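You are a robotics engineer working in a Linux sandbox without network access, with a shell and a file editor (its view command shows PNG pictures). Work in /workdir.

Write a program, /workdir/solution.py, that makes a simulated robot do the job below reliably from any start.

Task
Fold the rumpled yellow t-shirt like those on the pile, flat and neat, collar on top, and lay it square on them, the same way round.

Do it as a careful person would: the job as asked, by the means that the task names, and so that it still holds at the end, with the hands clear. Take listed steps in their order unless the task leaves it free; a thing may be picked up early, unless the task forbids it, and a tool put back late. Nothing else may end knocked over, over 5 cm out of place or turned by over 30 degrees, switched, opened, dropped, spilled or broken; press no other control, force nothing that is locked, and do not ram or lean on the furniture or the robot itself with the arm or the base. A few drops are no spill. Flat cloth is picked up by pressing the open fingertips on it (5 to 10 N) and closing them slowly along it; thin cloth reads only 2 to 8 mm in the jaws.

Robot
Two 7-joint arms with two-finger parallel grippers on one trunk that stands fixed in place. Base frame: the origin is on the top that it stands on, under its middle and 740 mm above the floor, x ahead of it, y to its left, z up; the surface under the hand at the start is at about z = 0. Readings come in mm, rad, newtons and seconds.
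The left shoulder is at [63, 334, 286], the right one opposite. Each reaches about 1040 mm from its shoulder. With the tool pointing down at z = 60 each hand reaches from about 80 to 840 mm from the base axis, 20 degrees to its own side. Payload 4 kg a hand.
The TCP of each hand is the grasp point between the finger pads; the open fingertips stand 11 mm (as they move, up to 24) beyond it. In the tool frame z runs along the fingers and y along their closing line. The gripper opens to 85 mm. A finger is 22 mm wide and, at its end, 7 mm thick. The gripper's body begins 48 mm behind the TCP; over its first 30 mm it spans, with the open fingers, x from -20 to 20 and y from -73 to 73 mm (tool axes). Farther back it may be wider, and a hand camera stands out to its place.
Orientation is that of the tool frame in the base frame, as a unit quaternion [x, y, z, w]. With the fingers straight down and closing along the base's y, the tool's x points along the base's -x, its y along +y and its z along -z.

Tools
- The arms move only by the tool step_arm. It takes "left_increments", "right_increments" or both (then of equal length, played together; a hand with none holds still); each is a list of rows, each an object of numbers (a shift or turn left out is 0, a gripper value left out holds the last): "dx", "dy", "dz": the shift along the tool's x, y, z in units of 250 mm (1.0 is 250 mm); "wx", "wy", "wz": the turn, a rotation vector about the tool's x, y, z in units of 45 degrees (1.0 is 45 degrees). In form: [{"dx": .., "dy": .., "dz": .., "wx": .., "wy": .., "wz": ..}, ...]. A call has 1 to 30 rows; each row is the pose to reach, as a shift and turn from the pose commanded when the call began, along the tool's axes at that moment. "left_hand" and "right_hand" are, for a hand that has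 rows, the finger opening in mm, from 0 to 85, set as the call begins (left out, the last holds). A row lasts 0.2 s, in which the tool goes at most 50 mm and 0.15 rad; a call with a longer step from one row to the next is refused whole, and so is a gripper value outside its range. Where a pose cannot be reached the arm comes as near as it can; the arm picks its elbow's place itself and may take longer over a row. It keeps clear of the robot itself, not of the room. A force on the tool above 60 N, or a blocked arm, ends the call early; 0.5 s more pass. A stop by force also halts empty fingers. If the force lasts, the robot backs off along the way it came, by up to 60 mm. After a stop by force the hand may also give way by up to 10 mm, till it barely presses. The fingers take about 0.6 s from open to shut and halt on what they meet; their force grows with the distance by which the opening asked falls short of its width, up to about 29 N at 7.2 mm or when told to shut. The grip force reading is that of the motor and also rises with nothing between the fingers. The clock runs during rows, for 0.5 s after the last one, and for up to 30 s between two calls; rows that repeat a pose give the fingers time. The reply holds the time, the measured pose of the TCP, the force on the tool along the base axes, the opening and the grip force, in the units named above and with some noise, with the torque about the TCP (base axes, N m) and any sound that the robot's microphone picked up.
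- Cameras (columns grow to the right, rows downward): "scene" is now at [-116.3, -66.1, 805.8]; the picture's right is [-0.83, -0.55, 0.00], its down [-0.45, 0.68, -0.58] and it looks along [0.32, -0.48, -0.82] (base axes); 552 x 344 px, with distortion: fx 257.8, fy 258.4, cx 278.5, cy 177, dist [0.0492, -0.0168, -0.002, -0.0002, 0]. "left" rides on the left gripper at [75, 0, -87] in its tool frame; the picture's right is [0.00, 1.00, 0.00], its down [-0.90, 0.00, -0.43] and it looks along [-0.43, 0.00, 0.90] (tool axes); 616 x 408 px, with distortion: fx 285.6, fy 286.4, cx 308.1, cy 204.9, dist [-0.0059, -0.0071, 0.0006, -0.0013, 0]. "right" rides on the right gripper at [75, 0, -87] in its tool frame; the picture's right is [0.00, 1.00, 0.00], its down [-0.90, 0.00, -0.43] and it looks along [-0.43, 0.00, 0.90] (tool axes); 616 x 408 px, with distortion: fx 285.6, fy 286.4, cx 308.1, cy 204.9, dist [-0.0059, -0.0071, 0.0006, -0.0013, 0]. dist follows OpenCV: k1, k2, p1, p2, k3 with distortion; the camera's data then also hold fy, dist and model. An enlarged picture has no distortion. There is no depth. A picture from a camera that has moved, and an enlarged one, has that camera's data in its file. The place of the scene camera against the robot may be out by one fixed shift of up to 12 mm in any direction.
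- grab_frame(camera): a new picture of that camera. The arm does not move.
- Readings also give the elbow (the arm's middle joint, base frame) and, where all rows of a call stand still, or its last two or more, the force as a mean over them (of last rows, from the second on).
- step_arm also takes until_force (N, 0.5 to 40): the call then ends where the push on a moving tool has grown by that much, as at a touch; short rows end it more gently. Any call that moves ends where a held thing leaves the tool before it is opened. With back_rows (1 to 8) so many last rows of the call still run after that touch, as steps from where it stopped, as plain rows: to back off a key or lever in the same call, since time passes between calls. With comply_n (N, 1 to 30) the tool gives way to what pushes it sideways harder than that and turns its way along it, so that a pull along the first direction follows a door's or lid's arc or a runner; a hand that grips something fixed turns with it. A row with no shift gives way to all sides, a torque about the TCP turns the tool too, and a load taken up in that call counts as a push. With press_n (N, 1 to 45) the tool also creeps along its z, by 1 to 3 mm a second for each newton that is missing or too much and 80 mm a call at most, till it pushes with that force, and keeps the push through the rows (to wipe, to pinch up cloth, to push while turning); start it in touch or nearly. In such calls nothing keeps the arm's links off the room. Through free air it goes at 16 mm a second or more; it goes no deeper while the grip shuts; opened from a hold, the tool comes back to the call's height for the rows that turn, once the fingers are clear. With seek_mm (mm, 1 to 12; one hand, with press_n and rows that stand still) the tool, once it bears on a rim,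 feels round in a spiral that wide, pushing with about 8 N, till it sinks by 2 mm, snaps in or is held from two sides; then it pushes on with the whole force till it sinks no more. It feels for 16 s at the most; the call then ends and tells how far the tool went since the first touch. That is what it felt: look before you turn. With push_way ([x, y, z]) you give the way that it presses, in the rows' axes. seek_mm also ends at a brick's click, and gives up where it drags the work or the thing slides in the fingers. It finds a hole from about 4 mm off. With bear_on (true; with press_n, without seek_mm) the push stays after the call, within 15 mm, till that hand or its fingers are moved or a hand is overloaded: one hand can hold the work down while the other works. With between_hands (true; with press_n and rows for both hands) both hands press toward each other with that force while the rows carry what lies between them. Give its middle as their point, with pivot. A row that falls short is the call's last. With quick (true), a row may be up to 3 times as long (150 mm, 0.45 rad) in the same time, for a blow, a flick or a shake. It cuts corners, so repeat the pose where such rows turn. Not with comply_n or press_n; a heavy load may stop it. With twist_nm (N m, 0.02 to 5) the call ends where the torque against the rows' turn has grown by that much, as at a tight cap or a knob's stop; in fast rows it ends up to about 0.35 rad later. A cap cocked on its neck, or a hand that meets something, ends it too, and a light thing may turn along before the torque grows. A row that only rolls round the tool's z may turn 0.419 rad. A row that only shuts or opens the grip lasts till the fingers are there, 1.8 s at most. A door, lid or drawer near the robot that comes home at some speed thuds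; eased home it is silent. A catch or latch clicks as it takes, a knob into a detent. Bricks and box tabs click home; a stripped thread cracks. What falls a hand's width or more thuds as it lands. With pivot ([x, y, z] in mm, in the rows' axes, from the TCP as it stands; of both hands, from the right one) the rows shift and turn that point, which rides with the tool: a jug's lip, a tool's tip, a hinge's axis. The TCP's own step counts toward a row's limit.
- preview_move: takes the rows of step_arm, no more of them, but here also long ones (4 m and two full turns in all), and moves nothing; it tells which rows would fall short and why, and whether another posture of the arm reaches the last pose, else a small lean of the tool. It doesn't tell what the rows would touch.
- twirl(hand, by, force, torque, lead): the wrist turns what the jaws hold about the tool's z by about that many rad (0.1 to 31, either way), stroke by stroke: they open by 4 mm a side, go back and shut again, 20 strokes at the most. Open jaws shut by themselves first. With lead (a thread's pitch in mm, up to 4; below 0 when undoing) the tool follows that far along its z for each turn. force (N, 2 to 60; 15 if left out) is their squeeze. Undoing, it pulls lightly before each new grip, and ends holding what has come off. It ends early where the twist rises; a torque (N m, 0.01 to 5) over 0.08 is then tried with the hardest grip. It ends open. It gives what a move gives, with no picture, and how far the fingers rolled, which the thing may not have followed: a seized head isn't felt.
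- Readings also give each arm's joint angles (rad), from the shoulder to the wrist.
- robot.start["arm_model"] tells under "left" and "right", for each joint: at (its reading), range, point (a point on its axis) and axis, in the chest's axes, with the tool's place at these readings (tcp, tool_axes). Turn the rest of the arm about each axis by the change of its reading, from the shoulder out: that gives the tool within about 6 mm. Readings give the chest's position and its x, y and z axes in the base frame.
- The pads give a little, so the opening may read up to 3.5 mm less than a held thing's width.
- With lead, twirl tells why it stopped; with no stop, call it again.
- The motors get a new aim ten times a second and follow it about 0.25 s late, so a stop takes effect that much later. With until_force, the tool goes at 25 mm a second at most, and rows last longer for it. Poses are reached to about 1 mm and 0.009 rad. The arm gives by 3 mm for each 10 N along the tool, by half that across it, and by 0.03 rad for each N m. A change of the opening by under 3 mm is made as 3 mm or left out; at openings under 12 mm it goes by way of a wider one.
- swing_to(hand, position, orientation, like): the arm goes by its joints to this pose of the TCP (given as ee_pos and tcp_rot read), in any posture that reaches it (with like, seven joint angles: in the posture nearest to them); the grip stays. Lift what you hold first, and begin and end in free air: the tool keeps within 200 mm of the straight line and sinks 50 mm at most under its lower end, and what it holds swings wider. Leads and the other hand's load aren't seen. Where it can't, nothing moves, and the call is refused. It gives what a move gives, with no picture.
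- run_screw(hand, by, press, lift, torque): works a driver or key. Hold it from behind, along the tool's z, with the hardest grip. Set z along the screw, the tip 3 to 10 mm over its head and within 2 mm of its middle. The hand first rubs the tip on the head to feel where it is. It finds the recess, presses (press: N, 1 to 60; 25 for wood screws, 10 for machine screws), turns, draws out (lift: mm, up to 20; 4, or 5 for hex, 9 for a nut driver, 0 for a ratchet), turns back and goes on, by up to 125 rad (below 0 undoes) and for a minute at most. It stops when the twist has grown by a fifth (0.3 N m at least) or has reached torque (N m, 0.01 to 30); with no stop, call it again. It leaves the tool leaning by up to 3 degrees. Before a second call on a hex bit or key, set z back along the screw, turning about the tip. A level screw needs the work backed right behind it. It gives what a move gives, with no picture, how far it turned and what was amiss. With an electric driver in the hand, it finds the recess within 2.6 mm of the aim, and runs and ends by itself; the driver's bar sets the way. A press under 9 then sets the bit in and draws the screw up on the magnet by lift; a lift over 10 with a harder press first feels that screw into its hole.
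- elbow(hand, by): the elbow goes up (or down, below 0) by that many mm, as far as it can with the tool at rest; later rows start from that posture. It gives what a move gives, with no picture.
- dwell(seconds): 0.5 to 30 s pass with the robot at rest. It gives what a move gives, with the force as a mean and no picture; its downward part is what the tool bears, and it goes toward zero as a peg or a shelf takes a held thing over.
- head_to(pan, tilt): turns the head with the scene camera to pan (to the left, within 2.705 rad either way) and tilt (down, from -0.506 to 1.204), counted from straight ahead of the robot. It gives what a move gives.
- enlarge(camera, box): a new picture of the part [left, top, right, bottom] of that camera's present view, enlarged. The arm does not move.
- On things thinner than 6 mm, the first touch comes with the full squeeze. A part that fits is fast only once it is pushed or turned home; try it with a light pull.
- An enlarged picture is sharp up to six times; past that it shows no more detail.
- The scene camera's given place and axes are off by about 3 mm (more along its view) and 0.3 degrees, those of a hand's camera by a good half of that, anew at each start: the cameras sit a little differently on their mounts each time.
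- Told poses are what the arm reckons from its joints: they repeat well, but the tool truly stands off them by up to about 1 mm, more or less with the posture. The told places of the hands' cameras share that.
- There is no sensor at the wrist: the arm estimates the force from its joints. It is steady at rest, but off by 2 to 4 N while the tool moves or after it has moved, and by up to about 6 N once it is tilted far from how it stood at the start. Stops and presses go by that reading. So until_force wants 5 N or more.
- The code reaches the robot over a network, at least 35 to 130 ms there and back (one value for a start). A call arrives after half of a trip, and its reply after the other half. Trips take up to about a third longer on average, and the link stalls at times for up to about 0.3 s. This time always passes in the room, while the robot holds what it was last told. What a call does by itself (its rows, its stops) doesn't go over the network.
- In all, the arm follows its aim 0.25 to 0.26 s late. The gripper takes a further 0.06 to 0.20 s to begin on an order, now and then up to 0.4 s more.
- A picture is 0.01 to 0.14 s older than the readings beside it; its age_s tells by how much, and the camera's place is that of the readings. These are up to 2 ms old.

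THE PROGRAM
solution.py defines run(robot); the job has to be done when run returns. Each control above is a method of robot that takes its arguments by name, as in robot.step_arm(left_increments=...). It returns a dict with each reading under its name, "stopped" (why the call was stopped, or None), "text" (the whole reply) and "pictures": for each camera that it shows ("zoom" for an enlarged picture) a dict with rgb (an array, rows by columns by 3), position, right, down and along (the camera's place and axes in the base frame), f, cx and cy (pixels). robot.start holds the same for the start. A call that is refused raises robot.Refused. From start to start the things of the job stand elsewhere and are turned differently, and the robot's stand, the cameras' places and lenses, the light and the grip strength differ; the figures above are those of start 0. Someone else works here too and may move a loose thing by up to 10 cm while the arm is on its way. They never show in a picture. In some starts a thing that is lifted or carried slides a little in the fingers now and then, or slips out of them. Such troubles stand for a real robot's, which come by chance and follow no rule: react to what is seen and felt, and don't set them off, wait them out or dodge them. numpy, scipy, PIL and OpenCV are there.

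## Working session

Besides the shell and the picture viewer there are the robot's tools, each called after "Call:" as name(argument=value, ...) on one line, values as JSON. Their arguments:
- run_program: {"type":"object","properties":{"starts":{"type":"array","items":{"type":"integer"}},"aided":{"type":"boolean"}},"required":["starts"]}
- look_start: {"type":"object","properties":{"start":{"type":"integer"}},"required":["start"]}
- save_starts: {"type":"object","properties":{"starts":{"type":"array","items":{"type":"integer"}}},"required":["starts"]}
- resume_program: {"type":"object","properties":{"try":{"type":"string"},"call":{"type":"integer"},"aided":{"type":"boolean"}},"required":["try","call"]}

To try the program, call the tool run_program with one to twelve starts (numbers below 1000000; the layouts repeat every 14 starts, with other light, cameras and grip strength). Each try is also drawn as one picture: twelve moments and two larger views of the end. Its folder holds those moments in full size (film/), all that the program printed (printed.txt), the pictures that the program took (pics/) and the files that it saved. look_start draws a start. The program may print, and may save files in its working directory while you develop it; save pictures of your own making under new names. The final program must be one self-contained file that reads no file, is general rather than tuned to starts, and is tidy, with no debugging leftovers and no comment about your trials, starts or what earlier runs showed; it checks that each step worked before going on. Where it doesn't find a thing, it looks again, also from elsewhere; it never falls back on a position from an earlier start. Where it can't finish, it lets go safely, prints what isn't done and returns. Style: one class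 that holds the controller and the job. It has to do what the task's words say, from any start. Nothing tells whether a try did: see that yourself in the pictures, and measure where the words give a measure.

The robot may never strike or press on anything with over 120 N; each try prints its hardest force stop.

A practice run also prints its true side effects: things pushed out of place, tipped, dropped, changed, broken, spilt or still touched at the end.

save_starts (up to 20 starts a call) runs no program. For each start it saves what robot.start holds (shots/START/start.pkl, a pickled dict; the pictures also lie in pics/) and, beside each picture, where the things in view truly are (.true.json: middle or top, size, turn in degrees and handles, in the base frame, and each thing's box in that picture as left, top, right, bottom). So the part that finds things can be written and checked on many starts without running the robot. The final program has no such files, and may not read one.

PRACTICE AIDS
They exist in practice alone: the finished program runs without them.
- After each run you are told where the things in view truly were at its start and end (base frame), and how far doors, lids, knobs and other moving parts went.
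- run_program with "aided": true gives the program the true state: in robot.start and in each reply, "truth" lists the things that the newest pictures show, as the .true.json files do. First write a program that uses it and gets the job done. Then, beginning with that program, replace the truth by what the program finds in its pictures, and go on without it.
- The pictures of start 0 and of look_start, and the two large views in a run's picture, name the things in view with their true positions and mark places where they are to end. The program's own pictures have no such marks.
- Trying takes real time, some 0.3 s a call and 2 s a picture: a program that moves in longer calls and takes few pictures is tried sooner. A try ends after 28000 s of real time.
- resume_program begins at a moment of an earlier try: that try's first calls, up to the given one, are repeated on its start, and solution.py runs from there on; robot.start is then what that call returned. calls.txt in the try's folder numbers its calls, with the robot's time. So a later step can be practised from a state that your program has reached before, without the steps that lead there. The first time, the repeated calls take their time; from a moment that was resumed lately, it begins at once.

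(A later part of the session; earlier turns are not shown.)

View /workdir/v/s.png

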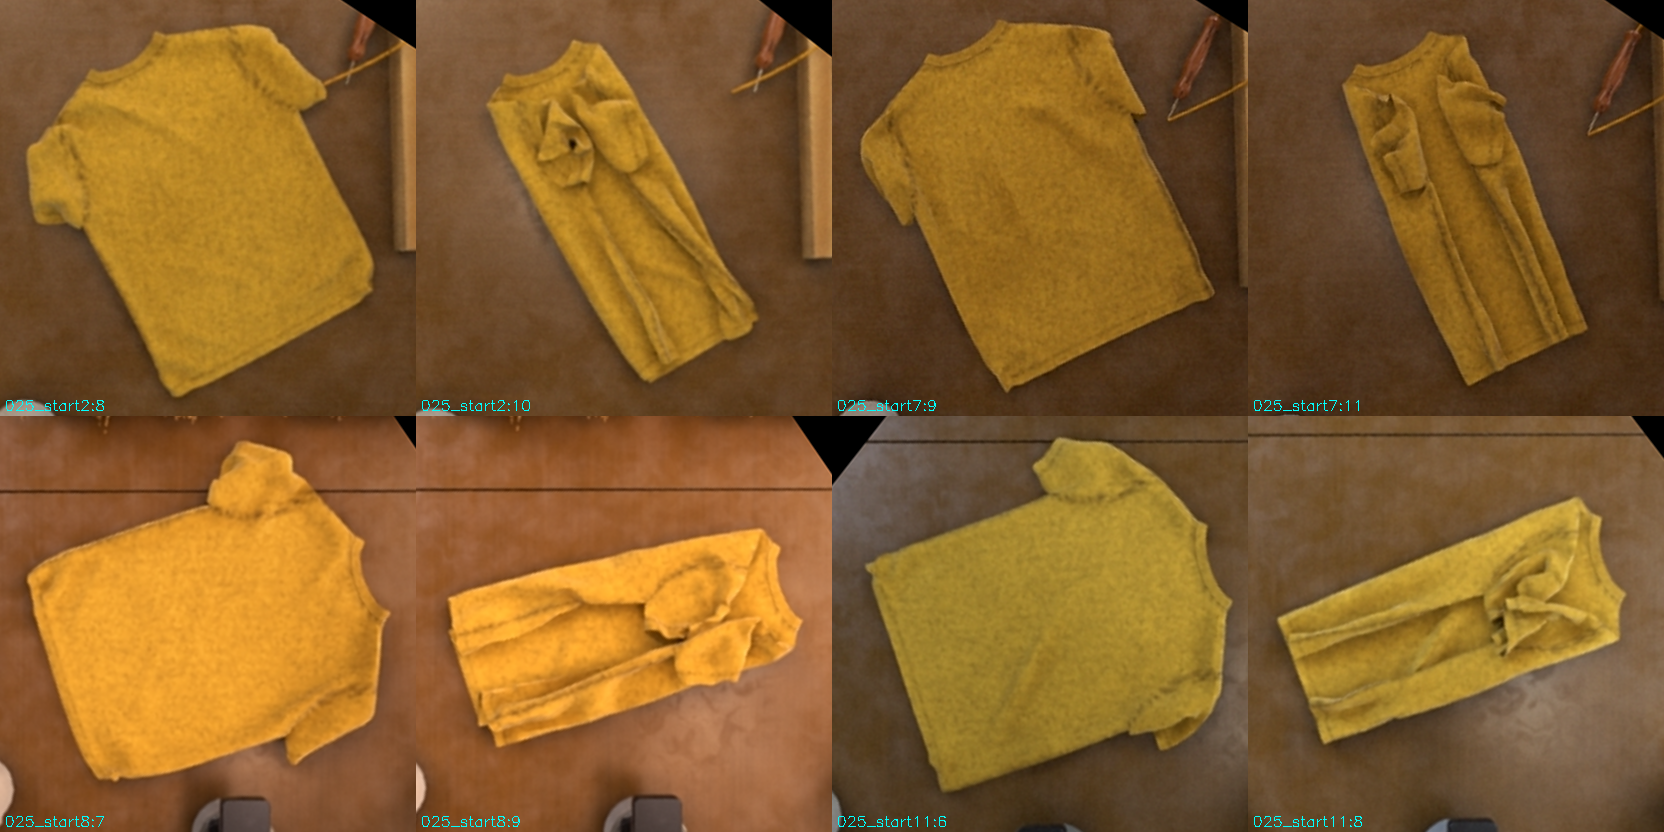

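```bash
cd /workdir; wc -l dev/core.py; sed -n 1,420p dev/core.py
```

```text
1139 dev/core.py
"""Folds a rumpled t-shirt and lays it on the pile of folded ones.

Lengths are in mm and angles in rad, in the base frame. A pose of a hand is
(x, y, z, yaw, lean x, lean y): the fingers point down and lean toward the lean
vector. A track is a list of (x, y, z, line), where line is the direction of the
jaws' closing line. On the shirt, v runs from the hem to the collar and u to the
left of that.
"""
import itertools
from types import SimpleNamespace

import cv2
import numpy as np
from scipy.optimize import minimize
from scipy.spatial.transform import Rotation

HANDS = ("left", "right")
SIDE = {"left": 1, "right": -1}
OTHER = {"left": "right", "right": "left"}
UPPER_ARM, FOREARM, TOOL = 420.8, 314.3, 309.5
DOWN = Rotation.from_quat([0, 1, 0, 0])
# Spheres that enclose the wrist, gripper and camera: tool x, tool z, radius.
TOOL_SPHERES = np.array([[0, -310, 46], [0, -245, 42], [0, -180, 46], [48, -190, 42],
                         [0, -115, 45], [72, -95, 28], [0, -60, 48], [0, -5, 33]], float)
RADII = np.array([48, 48, 48, 48, 48, 42, 42, *TOOL_SPHERES[:, 2]])
LEANS = np.array([(a, b) for a in np.arange(-6, 7) * 0.15 for b in np.arange(-6, 7) * 0.15
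                  if np.hypot(a, b) < 0.91])
FINGERTIP = 20        # how far the pinched cloth is beyond the TCP
PUSH_Z = 18           # height of the TCP with the open fingers against the lowest shirt of the pile
TOUCH_Z = 28          # height of the TCP with the fingertips just over the table
PARKED = 0.6          # how far outward an idle arm is turned
PERCH_Z = 540         # height at which the arms pass over whatever stands on the table
LOW, TALL = 60, 440   # least and greatest height assumed for whatever stands on the table
FEASIBLE = 150        # highest cost of a plan that is carried out
LIFTS = 14            # most lifts spent on spreading the shirt out

CELL, ORIGIN, GRID = 2.0, np.array([-250.0, -1000.0]), (700, 1000)

HALF_BODY, LENGTH = 158, 430
HALF_SHIRT = [(HALF_BODY, 0), (HALF_BODY, 250), (195, 237), (240, 325), (150, 385), (55, 430), (0, 420)]


def unit(angle):
    return np.stack([np.cos(angle), np.sin(angle)], -1)


def bearing(vector):
    return np.arctan2(vector[..., 1], vector[..., 0])


def wrap(angle, period=2 * np.pi):
    return (angle + period / 2) % period - period / 2


def norm(vector):
    vector = np.asarray(vector)
    return np.sqrt(np.einsum("...i,...i", vector, vector))


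def excess(value):
    """Cost of overstepping a limit by so many mm."""
    return (np.maximum(value, 0) / 10) ** 2


def rotation(pose):
    return Rotation.from_rotvec([pose[5], -pose[4], 0]) * Rotation.from_rotvec([0, 0, pose[3]]) * DOWN


def to_table(frame, points):
    """Points (u, v) of a frame (x, y, direction of v) in the base frame."""
    points = np.asarray(points, float)
    return frame[:2] + points[..., :1] * unit(frame[2] + np.pi / 2) + points[..., 1:] * unit(frame[2])


def to_frame(frame, points):
    return (np.asarray(points) - frame[:2]) @ np.array([unit(frame[2] + np.pi / 2), unit(frame[2])]).T


def sample(grid, points):
    """Values of a map of the table at these points."""
    cells = ((np.asarray(points)[..., :2] - ORIGIN) / CELL).astype(np.float32)
    flat = cells.reshape(1, -1, 2) if cells.ndim < 3 else cells
    return cv2.remap(grid, flat, None, cv2.INTER_LINEAR, borderMode=cv2.BORDER_REPLICATE).reshape(cells.shape[:-1])


def disc(radius):
    size = 2 * int(round(radius / CELL)) + 1
    return cv2.getStructuringElement(cv2.MORPH_ELLIPSE, (size, size))


def depth_map(mask):
    """Distance to the edge of a mask: positive inside, negative outside."""
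    mask = mask.astype(np.uint8)
    return CELL * (cv2.distanceTransform(mask, cv2.DIST_L2, 5) - cv2.distanceTransform(1 - mask, cv2.DIST_L2, 5))


class Trouble(Exception):
    """A step did not go as planned."""


class ShirtFolder:
    def __init__(self, robot):
        self.robot = robot
        self.reply = robot.dwell(seconds=0.5)
        model, chest = robot.start["arm_model"], np.array(self.reply["chest position"])
        self.shoulder = {h: chest + [*model[h]["point"][0][:2], model[h]["point"][1][2]] for h in HANDS}
        self.cells = ORIGIN + CELL * np.stack(np.meshgrid(*map(np.arange, GRID)), -1)
        self.room = np.full(GRID[::-1], 1000, np.float32)
        self.lanes = None
        self.floor_cost = None
        self.pile = None
        self.shirt_at = None
        self.work = None
        self.work_middle = None
        self.released = None
        self.random = np.random.default_rng(0)
        self.pose = {}
        self.read_poses(HANDS)

    # ------------------------------------------------------------------ planning

    def azimuth(self, hand, point):
        return bearing(np.asarray(point)[..., :2] - self.shoulder[hand][:2])

    def posture(self, hand, poses, tall=TALL):
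        """Enclosing spheres, cost and joint angles of the elbow-up arm, for each of the poses."""
        point, yaw, leans = poses[:, :3], poses[:, 3], poses[:, 4:]
        tilt = Rotation.from_rotvec(np.c_[leans[:, 1], -leans[:, 0], np.zeros(len(leans))])
        tool_z, tool_x = tilt.apply([0, 0, -1]), tilt.apply(np.c_[-unit(yaw), np.zeros(len(leans))])
        shoulder, wrist = self.shoulder[hand], point - TOOL * tool_z
        reach, radius, azimuth = norm(wrist - shoulder), norm((wrist - shoulder)[:, :2]), self.azimuth(hand, wrist)
        rise = np.arctan2(wrist[:, 2] - shoulder[2], radius) + np.arccos(np.clip(
            (reach ** 2 + UPPER_ARM ** 2 - FOREARM ** 2) / (2 * UPPER_ARM * reach), -1, 1))
        upper = np.c_[unit(azimuth) * np.cos(rise)[:, None], np.sin(rise)]
        elbow = shoulder + UPPER_ARM * upper
        fore = (wrist - elbow) / norm(wrist - elbow)[:, None]
        hinge, level_hinge = np.cross(fore, tool_z), np.c_[unit(azimuth + np.pi / 2), np.zeros(len(leans))]
        bend = np.arccos(np.clip((fore * tool_z).sum(1), -1, 1))
        twist = np.arctan2((np.cross(level_hinge, hinge) * fore).sum(1), (level_hinge * hinge).sum(1))
        roll = np.arctan2((tool_x * hinge).sum(1), (tool_x * np.cross(tool_z, hinge)).sum(1))
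        plain_roll = yaw - azimuth - np.pi
        roll = plain_roll + wrap(roll - plain_roll)

        spheres = np.stack([shoulder + upper * UPPER_ARM * k for k in (0, 0.25, 0.5, 0.75, 1)]
                           + [elbow + (wrist - elbow) * k for k in (0.33, 0.67)]
                           + [point + x * tool_x + z * tool_z for x, z, _ in TOOL_SPHERES], 1)
        height = spheres[..., 2]
        room = np.maximum(sample(self.room, spheres), 0)
        cost = 0.2 * excess(25 + RADII - np.hypot(room, np.maximum(height - tall, 0)))[:, 2:].sum(1)
        cost += 25 * excess(8 + RADII[-1] - np.hypot(room[:, -1], np.maximum(height[:, -1] - min(tall, LOW), 0)))
        cost += excess(RADII + 8 - height)[:, :-1].sum(1)
        for (x, y), top, width in [((0, 0), 450, 32), (self.shoulder["left"][:2], 300, 50),
                                   (self.shoulder["right"][:2], 300, 50)]:
            gap = np.hypot(norm(spheres[:, 5:, :2] - [x, y]), np.maximum(height[:, 5:] - top, 0)) - RADII[5:] - width
            cost += 2 * excess(20 - gap).sum(1)
        cost += 3 * (excess(262 - reach) + excess(reach - 715) + excess(90 - radius) + excess(300 * (bend - 1.88))
                     + excess(300 * (abs(roll) - 2.7)))
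        cost += excess(200 * (0.25 - bend)) + excess(50 * (abs(twist) - 1.2)) + 3 * norm(leans) ** 2
        sign = -SIDE[hand]
        joints = np.c_[sign * azimuth, np.pi / 2 - rise, np.zeros(len(leans)),
                       np.arccos(np.clip((upper * fore).sum(1), -1, 1)), -sign * twist, bend, sign * roll]
        return spheres.astype(np.float32), cost, joints

    def choices(self, hand, track, holding, tall):
        """For each usable way round of the jaws: the best leans at every point of the track."""
        if holding:
            turns = [track[0, 3] + np.pi / 2 + np.pi * round((self.pose[hand][3] - track[0, 3] - np.pi / 2) / np.pi)]
        else:
            ideal = self.azimuth(hand, track[len(track) // 2]) + np.pi - (track[len(track) // 2, 3] - track[0, 3])
            first = ideal + wrap(track[0, 3] + np.pi / 2 - ideal, np.pi)
            turns = [first, first - np.copysign(np.pi, first - ideal)]
        leans = []
        for line, *fixed in track[:, 3:]:
            along, across = (np.arange(-10, 11)[:, None] * 0.07 if np.isnan(lean) else np.array([[lean]]) for lean in fixed)
            leans.append(LEANS if np.isnan(fixed).all() else along * unit(line) + across * unit(line + np.pi / 2))
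        if holding:
            leans[0] = self.pose[hand][None, 4:]
        counts = [len(options) for options in leans]
        found = []
        for turn in turns:
            poses = np.c_[np.repeat(track[:, :4] + [0, 0, 0, turn - track[0, 3]], counts, 0), np.concatenate(leans)]
            poses[:, :2] -= FINGERTIP * poses[:, 4:]
            spheres, cost, _ = self.posture(hand, poses, tall)
            steps = []
            for part in np.split(np.arange(len(poses)), np.cumsum(counts)[:-1]):
                best = part[np.argsort(cost[part])[:36]]
                steps.append(SimpleNamespace(poses=poses[best], spheres=spheres[best], cost=cost[best]))
            found.append((sum(step.cost[0] for step in steps), steps))
        least = min(total for total, _ in found)
        return [steps for total, steps in found if total < least + 30]

    @staticmethod
    def crowding(first, second):
        """Cost of the two arms' nearness, for every pair of their postures."""
        a, b = first.transpose(1, 0, 2), second.transpose(1, 0, 2)
        bound_a, bound_b = (RADII + norm(arm - arm[:, :1]).max(1) for arm in (a, b))
        i, j = np.nonzero(norm(a[:, None, 0] - b[:, 0]) < bound_a[:, None] + bound_b + 70)
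        squared = norm(a)[i, :, None] ** 2 + norm(b)[j, None] ** 2 - 2 * a[i] @ b[j].transpose(0, 2, 1)
        gap = (np.sqrt(abs(squared)) - np.float32(RADII[i] + RADII[j])[:, None, None]).min(0, initial=70)
        return 0.15 * excess(70 - gap) + 4 * excess(30 - gap)

    def plan(self, tracks, holding=False, tall=TALL):
        """Picks yaws and leans along the tracks, so that the arms reach and keep clear.

        A point of a track may go on with a fixed lean along the closing line and one across it.
        The plan holds its cost, the hands' poses, and where among these the points are.
        """
        hands = list(tracks)
        keys = np.array([[(*point, np.nan, np.nan)[:6] for point in tracks[h]] for h in hands], float)
        parts = np.ceil(np.maximum(norm(np.diff(keys[..., :3], axis=1)) / 110,
                                   abs(np.diff(keys[..., 3], axis=1)) / 0.6).max(0) + 1e-6).astype(int)
        marks = np.r_[0, np.cumsum(parts)]
        options = [self.choices(h, np.c_[tuple(np.interp(np.arange(marks[-1] + 1), marks, c) for c in key.T)], holding, tall)
                   for h, key in zip(hands, keys)]
        idle = OTHER[hands[0]]
        parked = self.posture(idle, self.perch_pose(idle, SIDE[idle] * PARKED)[None])[0]
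        best = None
        for arms in itertools.product(*options):
            total, history = 0, []
            for i, steps in enumerate(zip(*arms)):
                if i:
                    sources = []
                    for axis, (arm, step) in enumerate(zip(arms, steps)):
                        change = 12 * norm(step.poses[:, None, 4:] - arm[i - 1].poses[:, 4:]) ** 2
                        moved = np.moveaxis(total, axis, -1)[..., None, :] + change
                        sources.append(np.moveaxis(moved.argmin(-1), -1, axis))
                        total = np.moveaxis(moved.min(-1), -1, axis)
                    history.append(sources)
                if len(steps) == 1:
                    total = total + steps[0].cost + self.crowding(steps[0].spheres, parked)[:, 0]
                else:
                    total = total + steps[0].cost[:, None] + steps[1].cost + self.crowding(steps[0].spheres, steps[1].spheres)
            if best is None or total.min() < best[0].min():
                best = total, history, arms
        total, history, arms = best
        picks = [list(np.unravel_index(total.argmin(), total.shape))]
        for sources in reversed(history):
            pick = list(picks[0])
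            for axis in reversed(range(len(hands))):
                pick[axis] = sources[axis][tuple(pick)]
            picks.insert(0, pick)
        poses = {h: np.array([step.poses[pick[k]] for step, pick in zip(arms[k], picks)]) for k, h in enumerate(hands)}
        return SimpleNamespace(cost=float(total.min()), poses=poses, marks=marks)

    def way_up(self, hand, start):
        """Track from a point near the table to the arm's perch, high up beside its shoulder."""
        x, y, z, line = start[:4]
        radius = norm(np.array([x, y]) - self.shoulder[hand][:2])
        outward = unit(self.azimuth(hand, start))
        high = self.shoulder[hand][:2] + max(radius, 230) * outward
        return [(x, y, z + 80, line), (*high, max(z + 80, np.clip(1250 - 1.3 * radius, 150, 490)), line),
                (*(self.shoulder[hand][:2] + 190 * outward), PERCH_Z, line)]

    def plan_visit(self, tracks, tilt=0.0, leave=True, tall=TALL):
        """Plans tracks that begin with a pinch, with the way there from the perches and back."""
        whole = {}
        for h, (first, *rest) in tracks.items():
            over, *higher = self.way_up(h, first)
            leans = (-tilt, *first[5:])
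            whole[h] = [*higher[::-1], (*over, *leans), (*first[:4], *leans), *rest,
                        *(self.way_up(h, [first, *rest][-1]) if leave else [])]
        return self.plan(whole, tall=tall)

    # -------------------------------------------------------------------- moving

    def read_poses(self, hands):
        for h in hands:
            turn, place = Rotation.from_quat(self.reply[h + "_tcp_rot"]), np.array(self.reply[h + "_ee_pos"])
            along = turn.apply([0, 0, 1])
            lean = along[:2] / np.sinc(np.arccos(np.clip(-along[2], -1, 1)) / np.pi)
            yaw = (Rotation.from_rotvec([lean[1], -lean[0], 0]).inv() * turn * DOWN.inv()).as_rotvec()[2]
            near = self.pose[h][3] if h in self.pose else (
                self.azimuth(h, place) + np.pi - SIDE[h] * self.reply[h + "_joint angles"][6])
            self.pose[h] = np.array([*place, near + wrap(yaw - near), *lean])

    def here(self, hand):
        pose = self.pose[hand]
        return np.array([*(pose[:2] + FINGERTIP * pose[4:]), pose[2], pose[3] - np.pi / 2])

    def step(self, rows, opening=None, **options):
        """One call of step_arm through these poses; tells whether the hands got to the last."""
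        for h, poses in rows.items():
            back = rotation(self.pose[h]).inv()
            options[h + "_increments"] = [
                dict(zip(("dx", "dy", "dz", "wx", "wy", "wz"),
                         map(float, (*back.apply(pose[:3] - self.pose[h][:3]) / 250,
                                     *(back * rotation(pose)).as_rotvec() / (np.pi / 4))))) for pose in poses]
            if opening is not None:
                options[h + "_hand"] = float(opening)
        self.reply = self.robot.step_arm(**options)
        arrived = not self.reply["stopped"] and all(
            norm(self.reply[h + "_ee_pos"] - poses[-1][:3]) < 8
            and (Rotation.from_quat(self.reply[h + "_tcp_rot"]).inv() * rotation(poses[-1])).magnitude() < 0.06
            for h, poses in rows.items())
        self.pose.update({h: np.array(poses[-1]) for h, poses in rows.items()})
        if not arrived or "press_n" in options:
            self.read_poses(rows)
        return arrived

    def follow(self, poses, stride=46, opening=None):
        """Moves the hands together through these poses, stride mm a row."""
        hands = list(poses)
        ahead = np.array([poses[h] for h in hands], float)
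        options = {"quick": True} if stride > 50 else {}
        setbacks = 0
        while True:
            path = np.concatenate([np.array([self.pose[h] for h in hands])[:, None], ahead], 1)
            legs = np.diff(path, axis=1)
            turn = abs(legs[..., 3]) + norm(legs[..., 4:])
            clock = np.r_[0, np.cumsum(np.maximum(norm(legs[..., :3]) / stride,
                                                  turn / (0.38 if options else 0.14)).max(0) + 1e-6)]
            times = np.linspace(0, clock[-1], int(clock[-1]) + 2)[1:31]
            rows = {h: np.c_[tuple(np.interp(times, clock, c) for c in path[k].T)] for k, h in enumerate(hands)}
            if self.step(rows, opening, **options):
                reached = times[-1]
            else:
                setbacks += 1
                if "left the tool" in self.reply["text"]:
                    raise Trouble("the shirt slipped out of the fingers")
                if setbacks > 2 or max(norm(np.array(self.reply[h + "_ft_force"])) for h in hands) > 25:
                    raise Trouble("an arm was held up")
                reached = times[np.argmin(sum(norm(rows[h][:, :3] - self.pose[h][:3]) for h in hands))] - 0.5
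            ahead = ahead[:, clock[1:] > reached + 1e-9]
            if not ahead.shape[1]:
                return

    def carry_out(self, plan, first, last, stride=46, opening=None):
        """Follows a plan from one point of its tracks to another."""
        span = slice(plan.marks[first] + 1, plan.marks[last] + 1)
        self.follow({h: poses[span] for h, poses in plan.poses.items()}, stride, opening)

    def stay(self, hands, rows=1, opening=None, **options):
        self.step({h: [self.pose[h]] * rows for h in hands}, opening, **options)

    def swing(self, hand, pose):
        joints = self.posture(hand, pose[None])[2][0]
        try:
            self.reply = self.robot.swing_to(hand=hand, position=pose[:3].tolist(),
                                             orientation=rotation(pose).as_quat().tolist(), like=joints.tolist())
        except self.robot.Refused as refusal:
            raise Trouble(f"the {hand} arm cannot swing there") from refusal
        self.pose[hand] = pose.copy()
        if norm(self.reply[hand + "_ee_pos"] - pose[:3]) > 10:
            del self.pose[hand]
            self.read_poses([hand])
            raise Trouble(f"the {hand} arm was held up")

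    def perch_pose(self, hand, azimuth):
        return np.array([*(self.shoulder[hand][:2] + 190 * unit(azimuth)), PERCH_Z, azimuth + np.pi, *(0.35 * unit(azimuth))])

    def park(self, hand, outward=PARKED):
        pose = self.perch_pose(hand, SIDE[hand] * outward)
        if abs(pose - self.pose[hand]).max() > 1:
            self.swing(hand, pose)

    def withdraw(self):
        """Takes both hands up to their perches from wherever they are."""
        tracks = {}
        for h in HANDS:
            track = self.way_up(h, self.here(h))
            tracks[h] = [self.here(h), *([track[-1]] * 3 if self.pose[h][2] > 480 else track)]
        self.carry_out(self.plan(tracks, holding=True), 0, -1)

    def holds(self, hand):
        return 0.6 < self.reply[hand + "_width"] < 18

    def approach(self, plan, opening, wary):
        """Goes down to the first point of a visit; if wary, feeling for anything in the way."""
        hands = list(plan.poses)
        if len(hands) == 1:
            self.park(OTHER[hands[0]])
        for h in hands:
            self.swing(h, plan.poses[h][0])
        self.carry_out(plan, 0, 2, 110, opening)
        low = {h: plan.poses[h][plan.marks[3]] for h in hands}
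        if wary:
            self.follow({h: [0.7 * self.pose[h] + 0.3 * low[h]] for h in hands}, 20)
            self.step({h: np.linspace(self.pose[h], low[h], 9)[1:] for h in hands}, until_force=9)
            if self.pose[hands[0]][2] > low[hands[0]][2] + 12:
                raise Trouble("something is in the way of the fingers")
        else:
            self.carry_out(plan, 2, 3, 35)

    def pinch(self, plan, opening):
        """Gathers the cloth at the first point of a visit."""
        hands = list(plan.poses)
        self.approach(plan, opening, min(sample(self.room, poses[plan.marks[3]]) for poses in plan.poses.values()) < 55)
        self.stay(hands, 3, press_n=7)
        for _ in range(5):
            before = {h: self.reply[h + "_width"] for h in hands}
            self.stay(hands, 2, opening=0, press_n=7)
            if all(self.reply[h + "_gripper_force"] > 14 or self.reply[h + "_width"] < 9
                   or before[h] - self.reply[h + "_width"] < 0.5 for h in hands):
                break
        if min(self.reply[h + "_gripper_force"] for h in hands) < 14:
            self.step({h: [self.pose[h] + [0, 0, 5, 0, 0, 0]] * 3 for h in hands})
        if not all(self.holds(h) for h in hands):
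            raise Trouble("a pinch did not catch the cloth")

    def release(self, plan, opening=26):
        """Lets go at the end of a plan's tracks and returns to the perches."""
        self.released = np.array([self.pose[h][:2] for h in plan.poses])
        self.stay(plan.poses, 2, opening)
        self.carry_out(plan, -4, -3, 35)
        self.carry_out(plan, -3, -1, 110)

    def let_go(self):
        """Puts down whatever is held, opens both hands and withdraws them."""
        self.read_poses(HANDS)
        hands = [h for h in HANDS if self.holds(h) and self.pose[h][2] > 120]
        if hands:
            low = {h: [self.here(h), [*self.pose[h][:2], 110, self.here(h)[3]]] for h in hands}
            plan = self.plan(low, holding=True)
            if plan.cost < FEASIBLE:
                try:
                    self.carry_out(plan, 0, 1)
                except Trouble:
                    pass
        self.stay(HANDS, 2, 40)
        self.withdraw()
```

```bash
cd /workdir; sed -n 420,860p dev/core.py
```

```text
        self.withdraw()

    # -------------------------------------------------------------------- seeing

    def picture(self, camera):
        return self.robot.grab_frame(camera=camera)["pictures"][camera]

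    def overhead(self, picture, height):
        """The picture as a map of the level plane at this height, and the cells that it covers."""
        rays = (np.dstack([self.cells, np.full(GRID[::-1], height)]) - picture["position"]) @ np.array(
            [picture["right"], picture["down"], picture["along"]]).T
        x, y = (rays[..., k] / np.maximum(rays[..., 2], 1) for k in (0, 1))
        k1, k2, p1, p2, k3 = picture.get("dist", [0] * 5)
        r2 = np.minimum(x * x + y * y, 2.5)
        gain = 1 + r2 * (k1 + r2 * (k2 + r2 * k3))
        column = picture["f"] * (x * gain + 2 * p1 * x * y + p2 * (r2 + 2 * x * x)) + picture["cx"]
        row = picture.get("fy", picture["f"]) * (y * gain + p1 * (r2 + 2 * y * y) + 2 * p2 * x * y) + picture["cy"]
        rgb = np.asarray(picture["rgb"], np.float32)
        seen = (rays[..., 2] > 1) & (column > 0) & (column < rgb.shape[1] - 1) & (row > 0) & (row < rgb.shape[0] - 1)
        view = cv2.remap(rgb, column.astype(np.float32), row.astype(np.float32), cv2.INTER_LINEAR)
        return view * seen[..., None], seen

    def yellow_things(self, picture, height, without=None):
        """The large patches of yellow cloth in a picture, largest first."""
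        view, seen = self.overhead(picture, height)
        red, green, blue = cv2.split(np.log(cv2.GaussianBlur(view, (0, 0), 0.7) + 12))
        yellowness = (green - blue - 0.5 * (red - green) + 0.25 * (green - 5)) * (red > green + 0.04)
        level = cv2.erode(cv2.GaussianBlur(yellowness, (0, 0), 3), disc(20)).max()
        if level < 0.58:
            return []
        yellow = (yellowness > max(0.5, level - 0.25)) & (cv2.erode(seen.astype(np.uint8), disc(4)) > 0)
        if without is not None:
            yellow &= ~without
        yellow = cv2.morphologyEx(yellow.astype(np.uint8), cv2.MORPH_OPEN, disc(3))
        if not yellow.any():
            return []
        hue = 2 * green - red - blue
        ink = hue < np.median(hue[yellow > 0]) - 0.45
        rim = cv2.dilate(yellow, disc(8))
        inside, outside = (cv2.GaussianBlur(view * part[..., None], (0, 0), 6)
                           / (cv2.GaussianBlur(part, (0, 0), 6)[..., None] + 1e-6)
                           for part in (np.float32(yellow), np.float32(1 - rim)))
        contrast = inside - outside
        rim &= (((view - (inside + outside) / 2) * contrast).sum(-1) > 0) & (norm(contrast) > 60) & (yellowness > level - 0.6)
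        cloth = cv2.morphologyEx(cv2.morphologyEx(yellow | rim, cv2.MORPH_OPEN, disc(3)), cv2.MORPH_CLOSE, disc(10))
        things = []
        for contour in cv2.findContours(cloth, cv2.RETR_EXTERNAL, cv2.CHAIN_APPROX_NONE)[0]:
            if cv2.contourArea(contour) * CELL ** 2 > 12000:
                mask = cv2.drawContours(np.zeros_like(cloth), [contour], 0, 1, -1)
                outline = ORIGIN + CELL * contour[:, 0]
                printed = self.cells[(cv2.erode(mask, disc(10)) > 0) & ink]
                box = cv2.minAreaRect(outline.astype(np.float32))
                things.append(SimpleNamespace(
                    mask=mask, outline=outline, area=mask.sum() * CELL ** 2, box=box, view=view,
                    middle=np.array(cv2.minEnclosingCircle(outline.astype(np.float32))[0]),
                    squareness=mask.sum() * CELL ** 2 / np.prod(box[1]), ink=len(printed) * CELL ** 2,
                    emblem=printed.mean(0) if len(printed) > 40 else None))
        return sorted(things, key=lambda thing: -thing.area)

    def look_at(self, point, height, back):
        """A picture of a point from the nearer hand's camera, with the hand this high and this far back."""
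        hand = min(HANDS, key=lambda h: norm(point - self.shoulder[h][:2]))
        azimuth, distance = self.azimuth(hand, point), norm(point - self.shoulder[hand][:2])
        radius = max(distance - back, 240)
        aim = 0.25 + np.arctan2(distance - radius - 30, height + 110)
        poses = np.array([[*(self.shoulder[hand][:2] + radius * unit(azimuth)), height, azimuth + np.pi, *(lean * unit(azimuth))]
                          for lean in np.linspace(aim, aim + 0.35, 8)])
        pose, perch = poses[np.argmin(self.posture(hand, poses)[1])], self.perch_pose(hand, azimuth)
        self.park(OTHER[hand])
        self.swing(hand, perch)
        self.follow({hand: [pose]}, 110, 85)
        self.stay([hand])
        picture = self.picture(hand)
        self.follow({hand: [perch]}, 110)
        return picture

    def sweep(self):
        """Pictures of the table from the head, with both arms turned out of the way."""
        for h in HANDS:
            self.park(h, 1.2)
        for pan, tilt in ((0, 1.05), (0.7, 1.0), (-0.7, 1.0), (0, 0.7), (1.4, 1.0), (-1.4, 1.0)):
            self.reply = self.robot.head_to(pan=pan, tilt=tilt)
            yield self.picture("scene")

    def map_table(self, picture, shirt):
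        """Maps the bare table: the smooth stretch of the picture on which the shirt lies."""
        view, seen = self.overhead(picture, 0)
        coarse, fine = (np.log(cv2.medianBlur(view.astype(np.uint8), size) + np.float32(45)) for size in (11, 5))
        coarse = cv2.GaussianBlur(coarse, (0, 0), 1.5)
        slope = np.hypot(cv2.Sobel(coarse, -1, 1, 0), cv2.Sobel(coarse, -1, 0, 1)).max(-1) / (8 * CELL)
        bare = ((slope < 0.012) & ((fine - coarse).max(-1) < 0.14) & seen).astype(np.uint8)
        for thing in self.yellow_things(picture, 0, self.pile_cells(60)):
            bare |= cv2.dilate(thing.mask, disc(34))
        bases = np.min([norm(self.cells - self.shoulder[h][:2]) for h in HANDS], 0)
        bare[(bases < 170) | ((abs(self.cells[..., 1]) < 80) & (self.cells[..., 0] < 150))] = 1
        count, labels, stats, _ = cv2.connectedComponentsWithStats(1 - bare)
        bare[np.isin(labels, np.flatnonzero(stats[:, cv2.CC_STAT_AREA] * CELL ** 2 < 250))] = 1
        labels = cv2.connectedComponents(cv2.morphologyEx(bare, cv2.MORPH_OPEN, disc(45)))[1]
        bare = labels == np.bincount(labels[(shirt.mask > 0) & (labels > 0)], minlength=2).argmax()
        self.room, self.lanes = depth_map(bare & ~self.pile_cells(10)), depth_map(bare | self.pile_cells(35))
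        farther = np.max([norm(self.cells - self.shoulder[h][:2]) for h in HANDS], 0)
        self.floor_cost = (excess(25 - self.room) + 0.4 * excess(190 - bases) + 3 * excess(80 - norm(self.cells))
                           + 0.1 * excess(farther - 760) + excess(40 - self.cells[..., 0])).astype(np.float32)

    def pile_cells(self, margin):
        local = to_frame(self.pile.frame, self.cells)
        return (abs(local) < self.pile.size / 2 + margin).all(-1)

    @staticmethod
    def packet_frame(thing, toward):
        """Middle, collar direction and size of a folded shirt whose collar points about that way."""
        middle, size, angle = thing.box
        quarter = int(round(wrap(toward - np.radians(angle)) / (np.pi / 2)))
        return (np.array([*middle, wrap(np.radians(angle) + quarter * np.pi / 2)]),
                np.array(size if quarter % 2 else size[::-1]) + CELL / 2)


    def survey(self):
        pictures, piles, heaps = [], [], []
        for picture in self.sweep():
            pictures.append(picture)
            for thing in self.yellow_things(picture, 30):
                if norm(thing.middle) < 1150:
                    (piles if thing.squareness > 0.84 and thing.ink > 600 else heaps).append((picture, thing))
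            if piles:
                pile = max(piles, key=lambda found: found[1].area)[1]
                heaps = [found for found in heaps if norm(found[1].middle - pile.middle) > 120]
                if heaps:
                    break
        else:
            raise Trouble("the shirt or the pile was not found")
        self.locate_pile(pile.middle)
        shirt = max(heaps, key=lambda found: found[1].area)[1]
        self.shirt_at = shirt.middle
        self.map_table(pictures[0], shirt)

    def view_pile(self, near, top, height, back):
        picture = self.look_at(near, height, back)
        for thing in self.yellow_things(picture, top):
            if thing.emblem is not None and thing.squareness > 0.8 and norm(thing.middle - near) < 200:
                return picture, thing
        raise Trouble("the pile is not where it was seen")

    def locate_pile(self, near):
        """Measures the pile from above; two views of its print give its height."""
        top = self.pile.top if self.pile else 30
        picture, pile = self.view_pile(near, top, 400, 130)
        if not self.pile:
            other, aslant = self.view_pile(near, top, 480, 480)
            eyes = np.array([picture["position"], other["position"]])
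            parallax = np.subtract(*((eyes[:, :2] - [pile.emblem, aslant.emblem]) / (eyes[:, 2:] - top)))
            top = float(np.clip(top + (aslant.emblem - pile.emblem) @ parallax / (parallax @ parallax), 15, 150))
            pile = min(self.yellow_things(picture, top), key=lambda thing: norm(thing.middle - pile.middle))
        frame, size = self.packet_frame(pile, bearing(np.array(pile.box[0]) - pile.emblem))
        self.pile = SimpleNamespace(frame=frame, size=size + 4, top=top)

    def find_shirt(self, height=5, view_from=PERCH_Z):
        """Looks where the shirt should be, and else for it with the head."""
        for attempt in range(4):
            things = self.yellow_things(self.look_at(self.shirt_at, view_from, view_from / 3), height, self.pile_cells(22))
            if things:
                offset, self.shirt_at = norm(things[0].middle - self.shirt_at), things[0].middle
                if offset < 70 or attempt > 1:
                    things[0].depth = depth_map(things[0].mask)
                    return things[0]
            else:
                for picture in self.sweep():
                    things = self.yellow_things(picture, 25, self.pile_cells(45))
                    if things:
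                        self.shirt_at = things[0].middle
                        break
        raise Trouble("the shirt was not found")

    @staticmethod
    def tips(shirt):
        """The corners that stand out of the shirt's outline: place, direction and fill, sharpest first."""
        weights = disc(36).astype(np.float32)
        fill = sample(cv2.filter2D(shirt.mask.astype(np.float32), -1, weights / weights.sum()), shirt.outline)
        hull = cv2.convexHull(shirt.outline.astype(np.float32))
        found = []
        for i in np.argsort(fill):
            point = shirt.outline[i]
            if (fill[i] < 0.43 and all(norm(point - tip.point) > 50 for tip in found)
                    and cv2.pointPolygonTest(hull, tuple(map(float, point)), True) < 15):
                ring = unit(np.arange(36) * np.pi / 18)
                inward = (ring * sample(shirt.mask, point + 28 * ring)[:, None]).sum(0)
                found.append(SimpleNamespace(point=point, line=bearing(-inward), fill=fill[i]))
        return found

    @staticmethod
    def pattern(left=1000, right=1000):
        """Outline of the flat shirt, cut off where its sides are folded in."""
        half = np.array(HALF_SHIRT, float)
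        corners = np.r_[half, half[-2::-1] * [-1, 1], half[:1]]
        run = np.r_[0, np.cumsum(norm(np.diff(corners, axis=0)))]
        points = np.c_[tuple(np.interp(np.arange(0, run[-1], 12), run, c) for c in corners.T)]
        points[:, 0] = np.clip(points[:, 0], -right, left)
        return points

    def fit(self, shirt, pattern, guess=None):
        """The frame in which the pattern best matches the shirt, and how far its points lie off."""
        def misfit(place):
            return np.log1p((sample(shirt.depth, to_table(place / [1, 1, 200], pattern)) / 8) ** 2).mean()

        centre, along = self.cells[shirt.mask > 0].mean(0), 218
        starts = [np.array([*(centre - along * unit(a)), 200 * a]) for a in np.arange(36) * np.pi / 18]
        starts = sorted(starts, key=misfit)[:5] if guess is None else [guess * [1, 1, 200]]
        best = min((minimize(misfit, start, method="Nelder-Mead",
                             options={"initial_simplex": start + 15 * np.r_[np.zeros((1, 3)), np.eye(3)],
                                      "xatol": 0.3, "fatol": 1e-3}) for start in starts), key=lambda r: r.fun)
        frame = best.x / [1, 1, 200]
        frame[2] = wrap(frame[2])
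        return frame, sample(shirt.depth, to_table(frame, pattern))

    # ------------------------------------------------------------------ spreading

    @staticmethod
    def pair_tracks(starts, stations):
        """Tracks of two hands that go from their starts through stations (x, y, z, angle, span).

        x, y is the middle between the hands and angle the direction from the right to the left one.
        """
        gap = np.subtract(starts["left"], starts["right"])[:2]
        first = np.pi / 2 + wrap(bearing(gap) - np.pi / 2)
        last = np.array([*np.add(starts["left"], starts["right"])[:3] / 2, first, norm(gap)])
        tracks = {h: [starts[h]] for h in HANDS}
        for station in np.array(stations, float):
            for share in np.linspace(0, 1, int(abs(station[3] - last[3]) / 0.5) + 2)[1:]:
                x, y, z, angle, span = last + share * (station - last)
                for h in HANDS:
                    tracks[h].append((*([x, y] + SIDE[h] * span / 2 * unit(angle)), z, starts[h][3] + angle - first))
            last = station
        return tracks

    @staticmethod
    def slope(end, heading, length, drag=0):
        """Points down which a hanging shirt is lowered, so that it comes to lie behind the end."""
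        points = [(length + 40, length + 55), (length + 10, length - 10), (length - 50, length - 40), (20, 50)]
        return [(*(end - back * unit(heading)), z) for back, z in [*np.add(points, (drag, 0)), (0, 32)]]

    def lay_places(self, width, length, headings, count):
        """The best few ends and headings for laying a cloth of this size on the bare table."""
        ends = self.cells[::15, ::15][self.floor_cost[::15, ::15] < 5]
        patch = np.array(list(itertools.product(np.linspace(-width / 2, width / 2, 7), np.linspace(-length, 0, 7))))
        places = []
        for heading in headings:
            points = ends[:, None] + to_table(np.array([0, 0, heading]), patch)
            costs = np.minimum(sample(self.floor_cost, points), 200).mean(1)
            costs += 0.5 * (norm(points.mean(1) - self.work_middle) / 100) ** 2
            for _ in range(3):
                best = np.argmin(costs)
                places.append((costs[best], ends[best], heading))
                costs = costs + 1e3 * (norm(ends - ends[best]) < 50)
        return sorted(places, key=lambda place: place[0])[:count]

    def plan_lay(self, tracks):
        return self.plan({h: [*track, *self.way_up(h, track[-1])] for h, track in tracks.items()}, holding=True)

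    def draw_out(self, shirt):
        """Lifts the shirt by one tip and lays it down stretched out behind the hand."""
        tips = self.tips(shirt) or [SimpleNamespace(point=shirt.outline[0], fill=0.5,
                                                    line=bearing(shirt.outline[0] - shirt.middle))]
        grasps = []
        for tip, h in itertools.product(tips, HANDS):
            start = self.tip_grip(tip)
            cost = self.plan_visit({h: [start]}, leave=False).cost
            grasps.append((cost + 60 * tip.fill + 6 * self.random.random(), h, start))
        _, hand, start = min(grasps, key=lambda grasp: grasp[0])
        best = None
        for floor, end, heading in self.lay_places(120, 500, np.arange(16) * np.pi / 8, 14):
            turn = wrap(self.azimuth(hand, end) - self.azimuth(hand, start))
            track = [start, (*start[:2], 200, start[3]), *((*p, start[3] + turn) for p in self.slope(end, heading, 490))]
            plan = self.plan_visit({hand: track})
            if best is None or plan.cost + 4 * floor < best[0]:
                best = plan.cost + 4 * floor, plan, end - 230 * unit(heading)
        _, plan, middle = best
        if plan.cost > 4 * FEASIBLE:
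            raise Trouble("the shirt is out of reach")
        self.pinch(plan, 40)
        self.carry_out(plan, 3, -4)
        self.shirt_at = middle
        self.release(plan, 40)

    @staticmethod
    def tip_grip(tip):
        return (*(tip.point - 19 * unit(tip.line)), TOUCH_Z, tip.line)

    def plan_lift(self, left, right, slack=4):
        """Plans to pinch the shirt at two places and to hang it from them over the middle of the table."""
        gap = np.subtract(left, right)[:2]
        angle, span = np.pi / 2 + wrap(bearing(gap) - np.pi / 2), norm(gap) - slack
        if abs(angle - np.pi / 2) > 2.0:
            return SimpleNamespace(cost=np.inf)
        stations = [(*np.add(left, right)[:2] / 2, 70, angle, span), (*self.work_middle, 490, np.pi / 2, span)]
        return self.plan_visit(self.pair_tracks({"left": left, "right": right}, stations), leave=False)

    def lift(self, plan, opening, stretch):
        """Hangs the shirt from both hands, with stretch just short of taut; returns their distance."""
        self.pinch(plan, opening)
        self.carry_out(plan, 3, -1)
        if stretch:
            gap = (self.pose["left"] - self.pose["right"])[:2]
            way = {h: SIDE[h] * np.r_[gap / norm(gap), 0, 0, 0, 0] for h in HANDS}
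            room = np.clip((540 - norm(gap)) / 2, 5, 145)
            self.step({h: [self.pose[h] + way[h] * d for d in np.linspace(0, room, int(room / 5) + 2)[1:]] for h in HANDS},
                      until_force=5.5)
            self.step({h: [self.pose[h] - stretch * way[h]] for h in HANDS})
        if not all(self.holds(h) for h in HANDS):
            raise Trouble("the shirt slipped out of the fingers")
        return norm((self.pose["left"] - self.pose["right"])[:2])

    def lay_down(self, span, length, ways, hem_at=None):
        """Lays the hanging shirt on the best free place, in one of the ways (hands' angle, heading).

        With hem_at (0 at the hands, 1 at the far end), the hem's corners are to be in easy reach next.
        """
        starts, best = {h: self.here(h) for h in HANDS}, None
        angles = {heading: angle for angle, heading in ways}
        for floor, end, heading in self.lay_places(span + 110, length, angles, 16):
            plan = self.plan_lay(self.pair_tracks(
                starts, [(*p, angles[heading], span) for p in self.slope(end, heading, length)]))
            cost = plan.cost + 4 * floor
            if hem_at is not None and (best is None or cost < best[0]):
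                frame = np.array([*(end - hem_at * length * unit(heading)), heading + np.pi * (1 - hem_at)])
                cost += min(self.plan_lift(*((*to_table(frame, (s * 144, 14)), TOUCH_Z, frame[2] + s * 2.36)
                                             for s in (1, -1))).cost, 1000)
            if best is None or cost < best[0]:
                best = cost, plan, end - 0.45 * length * unit(heading)
        self.finish_lay(*best[1:])

    def finish_lay(self, plan, middle):
        if plan.cost > 2 * FEASIBLE:
            raise Trouble("there is no room to lay the shirt down")
        self.carry_out(plan, 0, -4)
        self.shirt_at = middle
        self.release(plan, 40)

    def find_hem(self, shirt, tips):
        """The two tips that look most like the hem's corners, left one first, and how well they do."""
        inner = np.array(list(itertools.product(np.linspace(-0.44, 0.44, 9), np.linspace(20, 200, 7))))
        outer = np.r_[[(u, -30) for u in np.linspace(-0.5, 0.5, 9)],
                      [(u, v) for u in (-0.62, 0.62) for v in np.linspace(10, 170, 6)]]
        best = 0, None
        for left, right in itertools.permutations(tips, 2):
            span = norm(left.point - right.point)
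            if 250 < span < 345:
                frame = np.array([*(left.point + right.point) / 2, bearing(left.point - right.point) - np.pi / 2])
                covered, spilled = (sample(shirt.mask, to_table(frame, part * [span, 1])).mean() for part in (inner, outer))
                score = covered - spilled - abs(span - 2 * HALF_BODY + 6) / 400
                if score > best[0]:
                    best = score, (left, right)
        return best

    def flaws(self, shirt, frame):
        """The shirt's frame, and by how many mm its sides, top, length and sleeves fall short of lying flat."""
        pattern = self.pattern()
        sides = pattern[(abs(pattern[:, 0]) == HALF_BODY) & (pattern[:, 1] > 65) & (pattern[:, 1] < 215)]
        top = pattern[(abs(pattern[:, 0]) < 125) & (pattern[:, 1] > 300)]
        frame, off = self.fit(shirt, np.r_[sides, top], frame)
        local = to_frame(frame, shirt.outline)
        hem = local[(local[:, 1] < 150) & (abs(local[:, 0]) < 135), 1]
        upper = local[local[:, 1] > 215, 0]
        return frame, SimpleNamespace(sides=abs(off[:len(sides)]).max(), top=abs(off[len(sides):]).max(),
                                      hem=np.percentile(hem, 80) if len(hem) else 150,
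                                      sleeves=240 - min(upper.max(initial=0), -upper.min(initial=0)))

    def hem_grips(self, frame, hem):
        return [self.tip_grip(tip) for tip in hem], 38, 18

    def shoulder_grips(self, shirt, frame):
        local = to_frame(frame, shirt.outline)
        points = [local[np.argmin(abs(local[:, 0] - s * 140) - 0.3 * local[:, 1])] - (s * 5, 12) for s in (1, -1)]
        return [(*to_table(frame, p), TOUCH_Z, frame[2] + s * 0.45) for s, p in zip((1, -1), points)], 32, 8

    def drag(self):
        return 0

    def lay_face_down(self, grips, opening, slack, by_hem, face_up, stretch):
        """Lifts the opened shirt by its hem or shoulders, left grip first, and lays it face down.

        Tells whether it is now on the working place; None if the grips are out of reach.
        """
        wanted = grips[::-1] if face_up else grips
        plan = self.plan_lift(*wanted, slack)
        direct = plan.cost < 0.6 * FEASIBLE
        if not direct:
            other = self.plan_lift(*wanted[::-1], slack)
            direct = plan.cost < other.cost
            plan = plan if direct else other
        if plan.cost > FEASIBLE:
            return None
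        span = self.lift(plan, opening, 15 * stretch)
        if direct and by_hem:
            end, collar = to_table(self.work, (0, 14)), self.work[2]
            stations = [(*p, collar + np.pi / 2, span) for p in self.slope(end, collar + np.pi, LENGTH, self.drag())]
            self.finish_lay(self.plan_lay(self.pair_tracks({h: self.here(h) for h in HANDS}, stations)),
                            to_table(self.work, (0, 220)))
            return True
        angles = np.linspace(0.1, np.pi - 0.1, 11) if direct else np.array([-0.25, 0, 0.15, np.pi - 0.15, np.pi, np.pi + 0.25])
        headings = angles + np.pi / 2 * (1 if direct == by_hem else -1)
        self.lay_down(span, LENGTH if by_hem else 390, list(zip(angles, headings)), 0 if by_hem else 1)
        return False

    def flat_enough(self, flaws, lift):
        slack = max(lift - 6, 0)
        return (flaws.sides < 12 + slack and flaws.top < 12 + slack and flaws.hem < 16 + 4 * slack
                and flaws.sleeves < 55 + 2 * slack)

    def spread_out(self):
        """Lifts and lays the shirt until it lies flat, face down, on the working place."""
        last, placed = None, False
        for lift in range(LIFTS):
            shirt = self.find_shirt()
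            tips = self.tips(shirt)
            likeness, hem = self.find_hem(shirt, tips)
            try:
                if likeness > 0.75:
                    gap, face_up = hem[0].point - hem[1].point, shirt.ink > 1500
                    frame, flaws = self.flaws(shirt, np.array([*(hem[1].point + gap / 2), bearing(gap) - np.pi / 2]))
                    if placed and shirt.ink < 300 and self.flat_enough(flaws, lift):
                        return shirt, frame
                    if last == "hem" or (face_up and flaws.top < 30 and last != "shoulders"):
                        last = "shoulders"
                        placed = self.lay_face_down(*self.shoulder_grips(shirt, frame), False, face_up, flaws.top > 15)
                    else:
                        last = "hem"
                        placed = self.lay_face_down(*self.hem_grips(frame, hem), True, face_up, norm(gap) < 300)
                    if placed is not None:
                        continue
                plan, placed = self.choose_pair(tips, None if last == "tip" else self.released), False
                if plan is None or last is None:
                    last = "tip"
                    self.draw_out(shirt)
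                else:
                    last = "pair"
                    span, angles = self.lift(plan, 38, 6), np.pi / 2 + np.linspace(-1.2, 1.2, 9)
                    self.lay_down(span, 330 if span > 430 else 420, [(a, a + s * np.pi / 2) for a in angles for s in (1, -1)])
            except Trouble as trouble:
                print(f"{trouble}; trying again")
                self.let_go()
                last, placed = "tip" if last != "tip" else None, False
```

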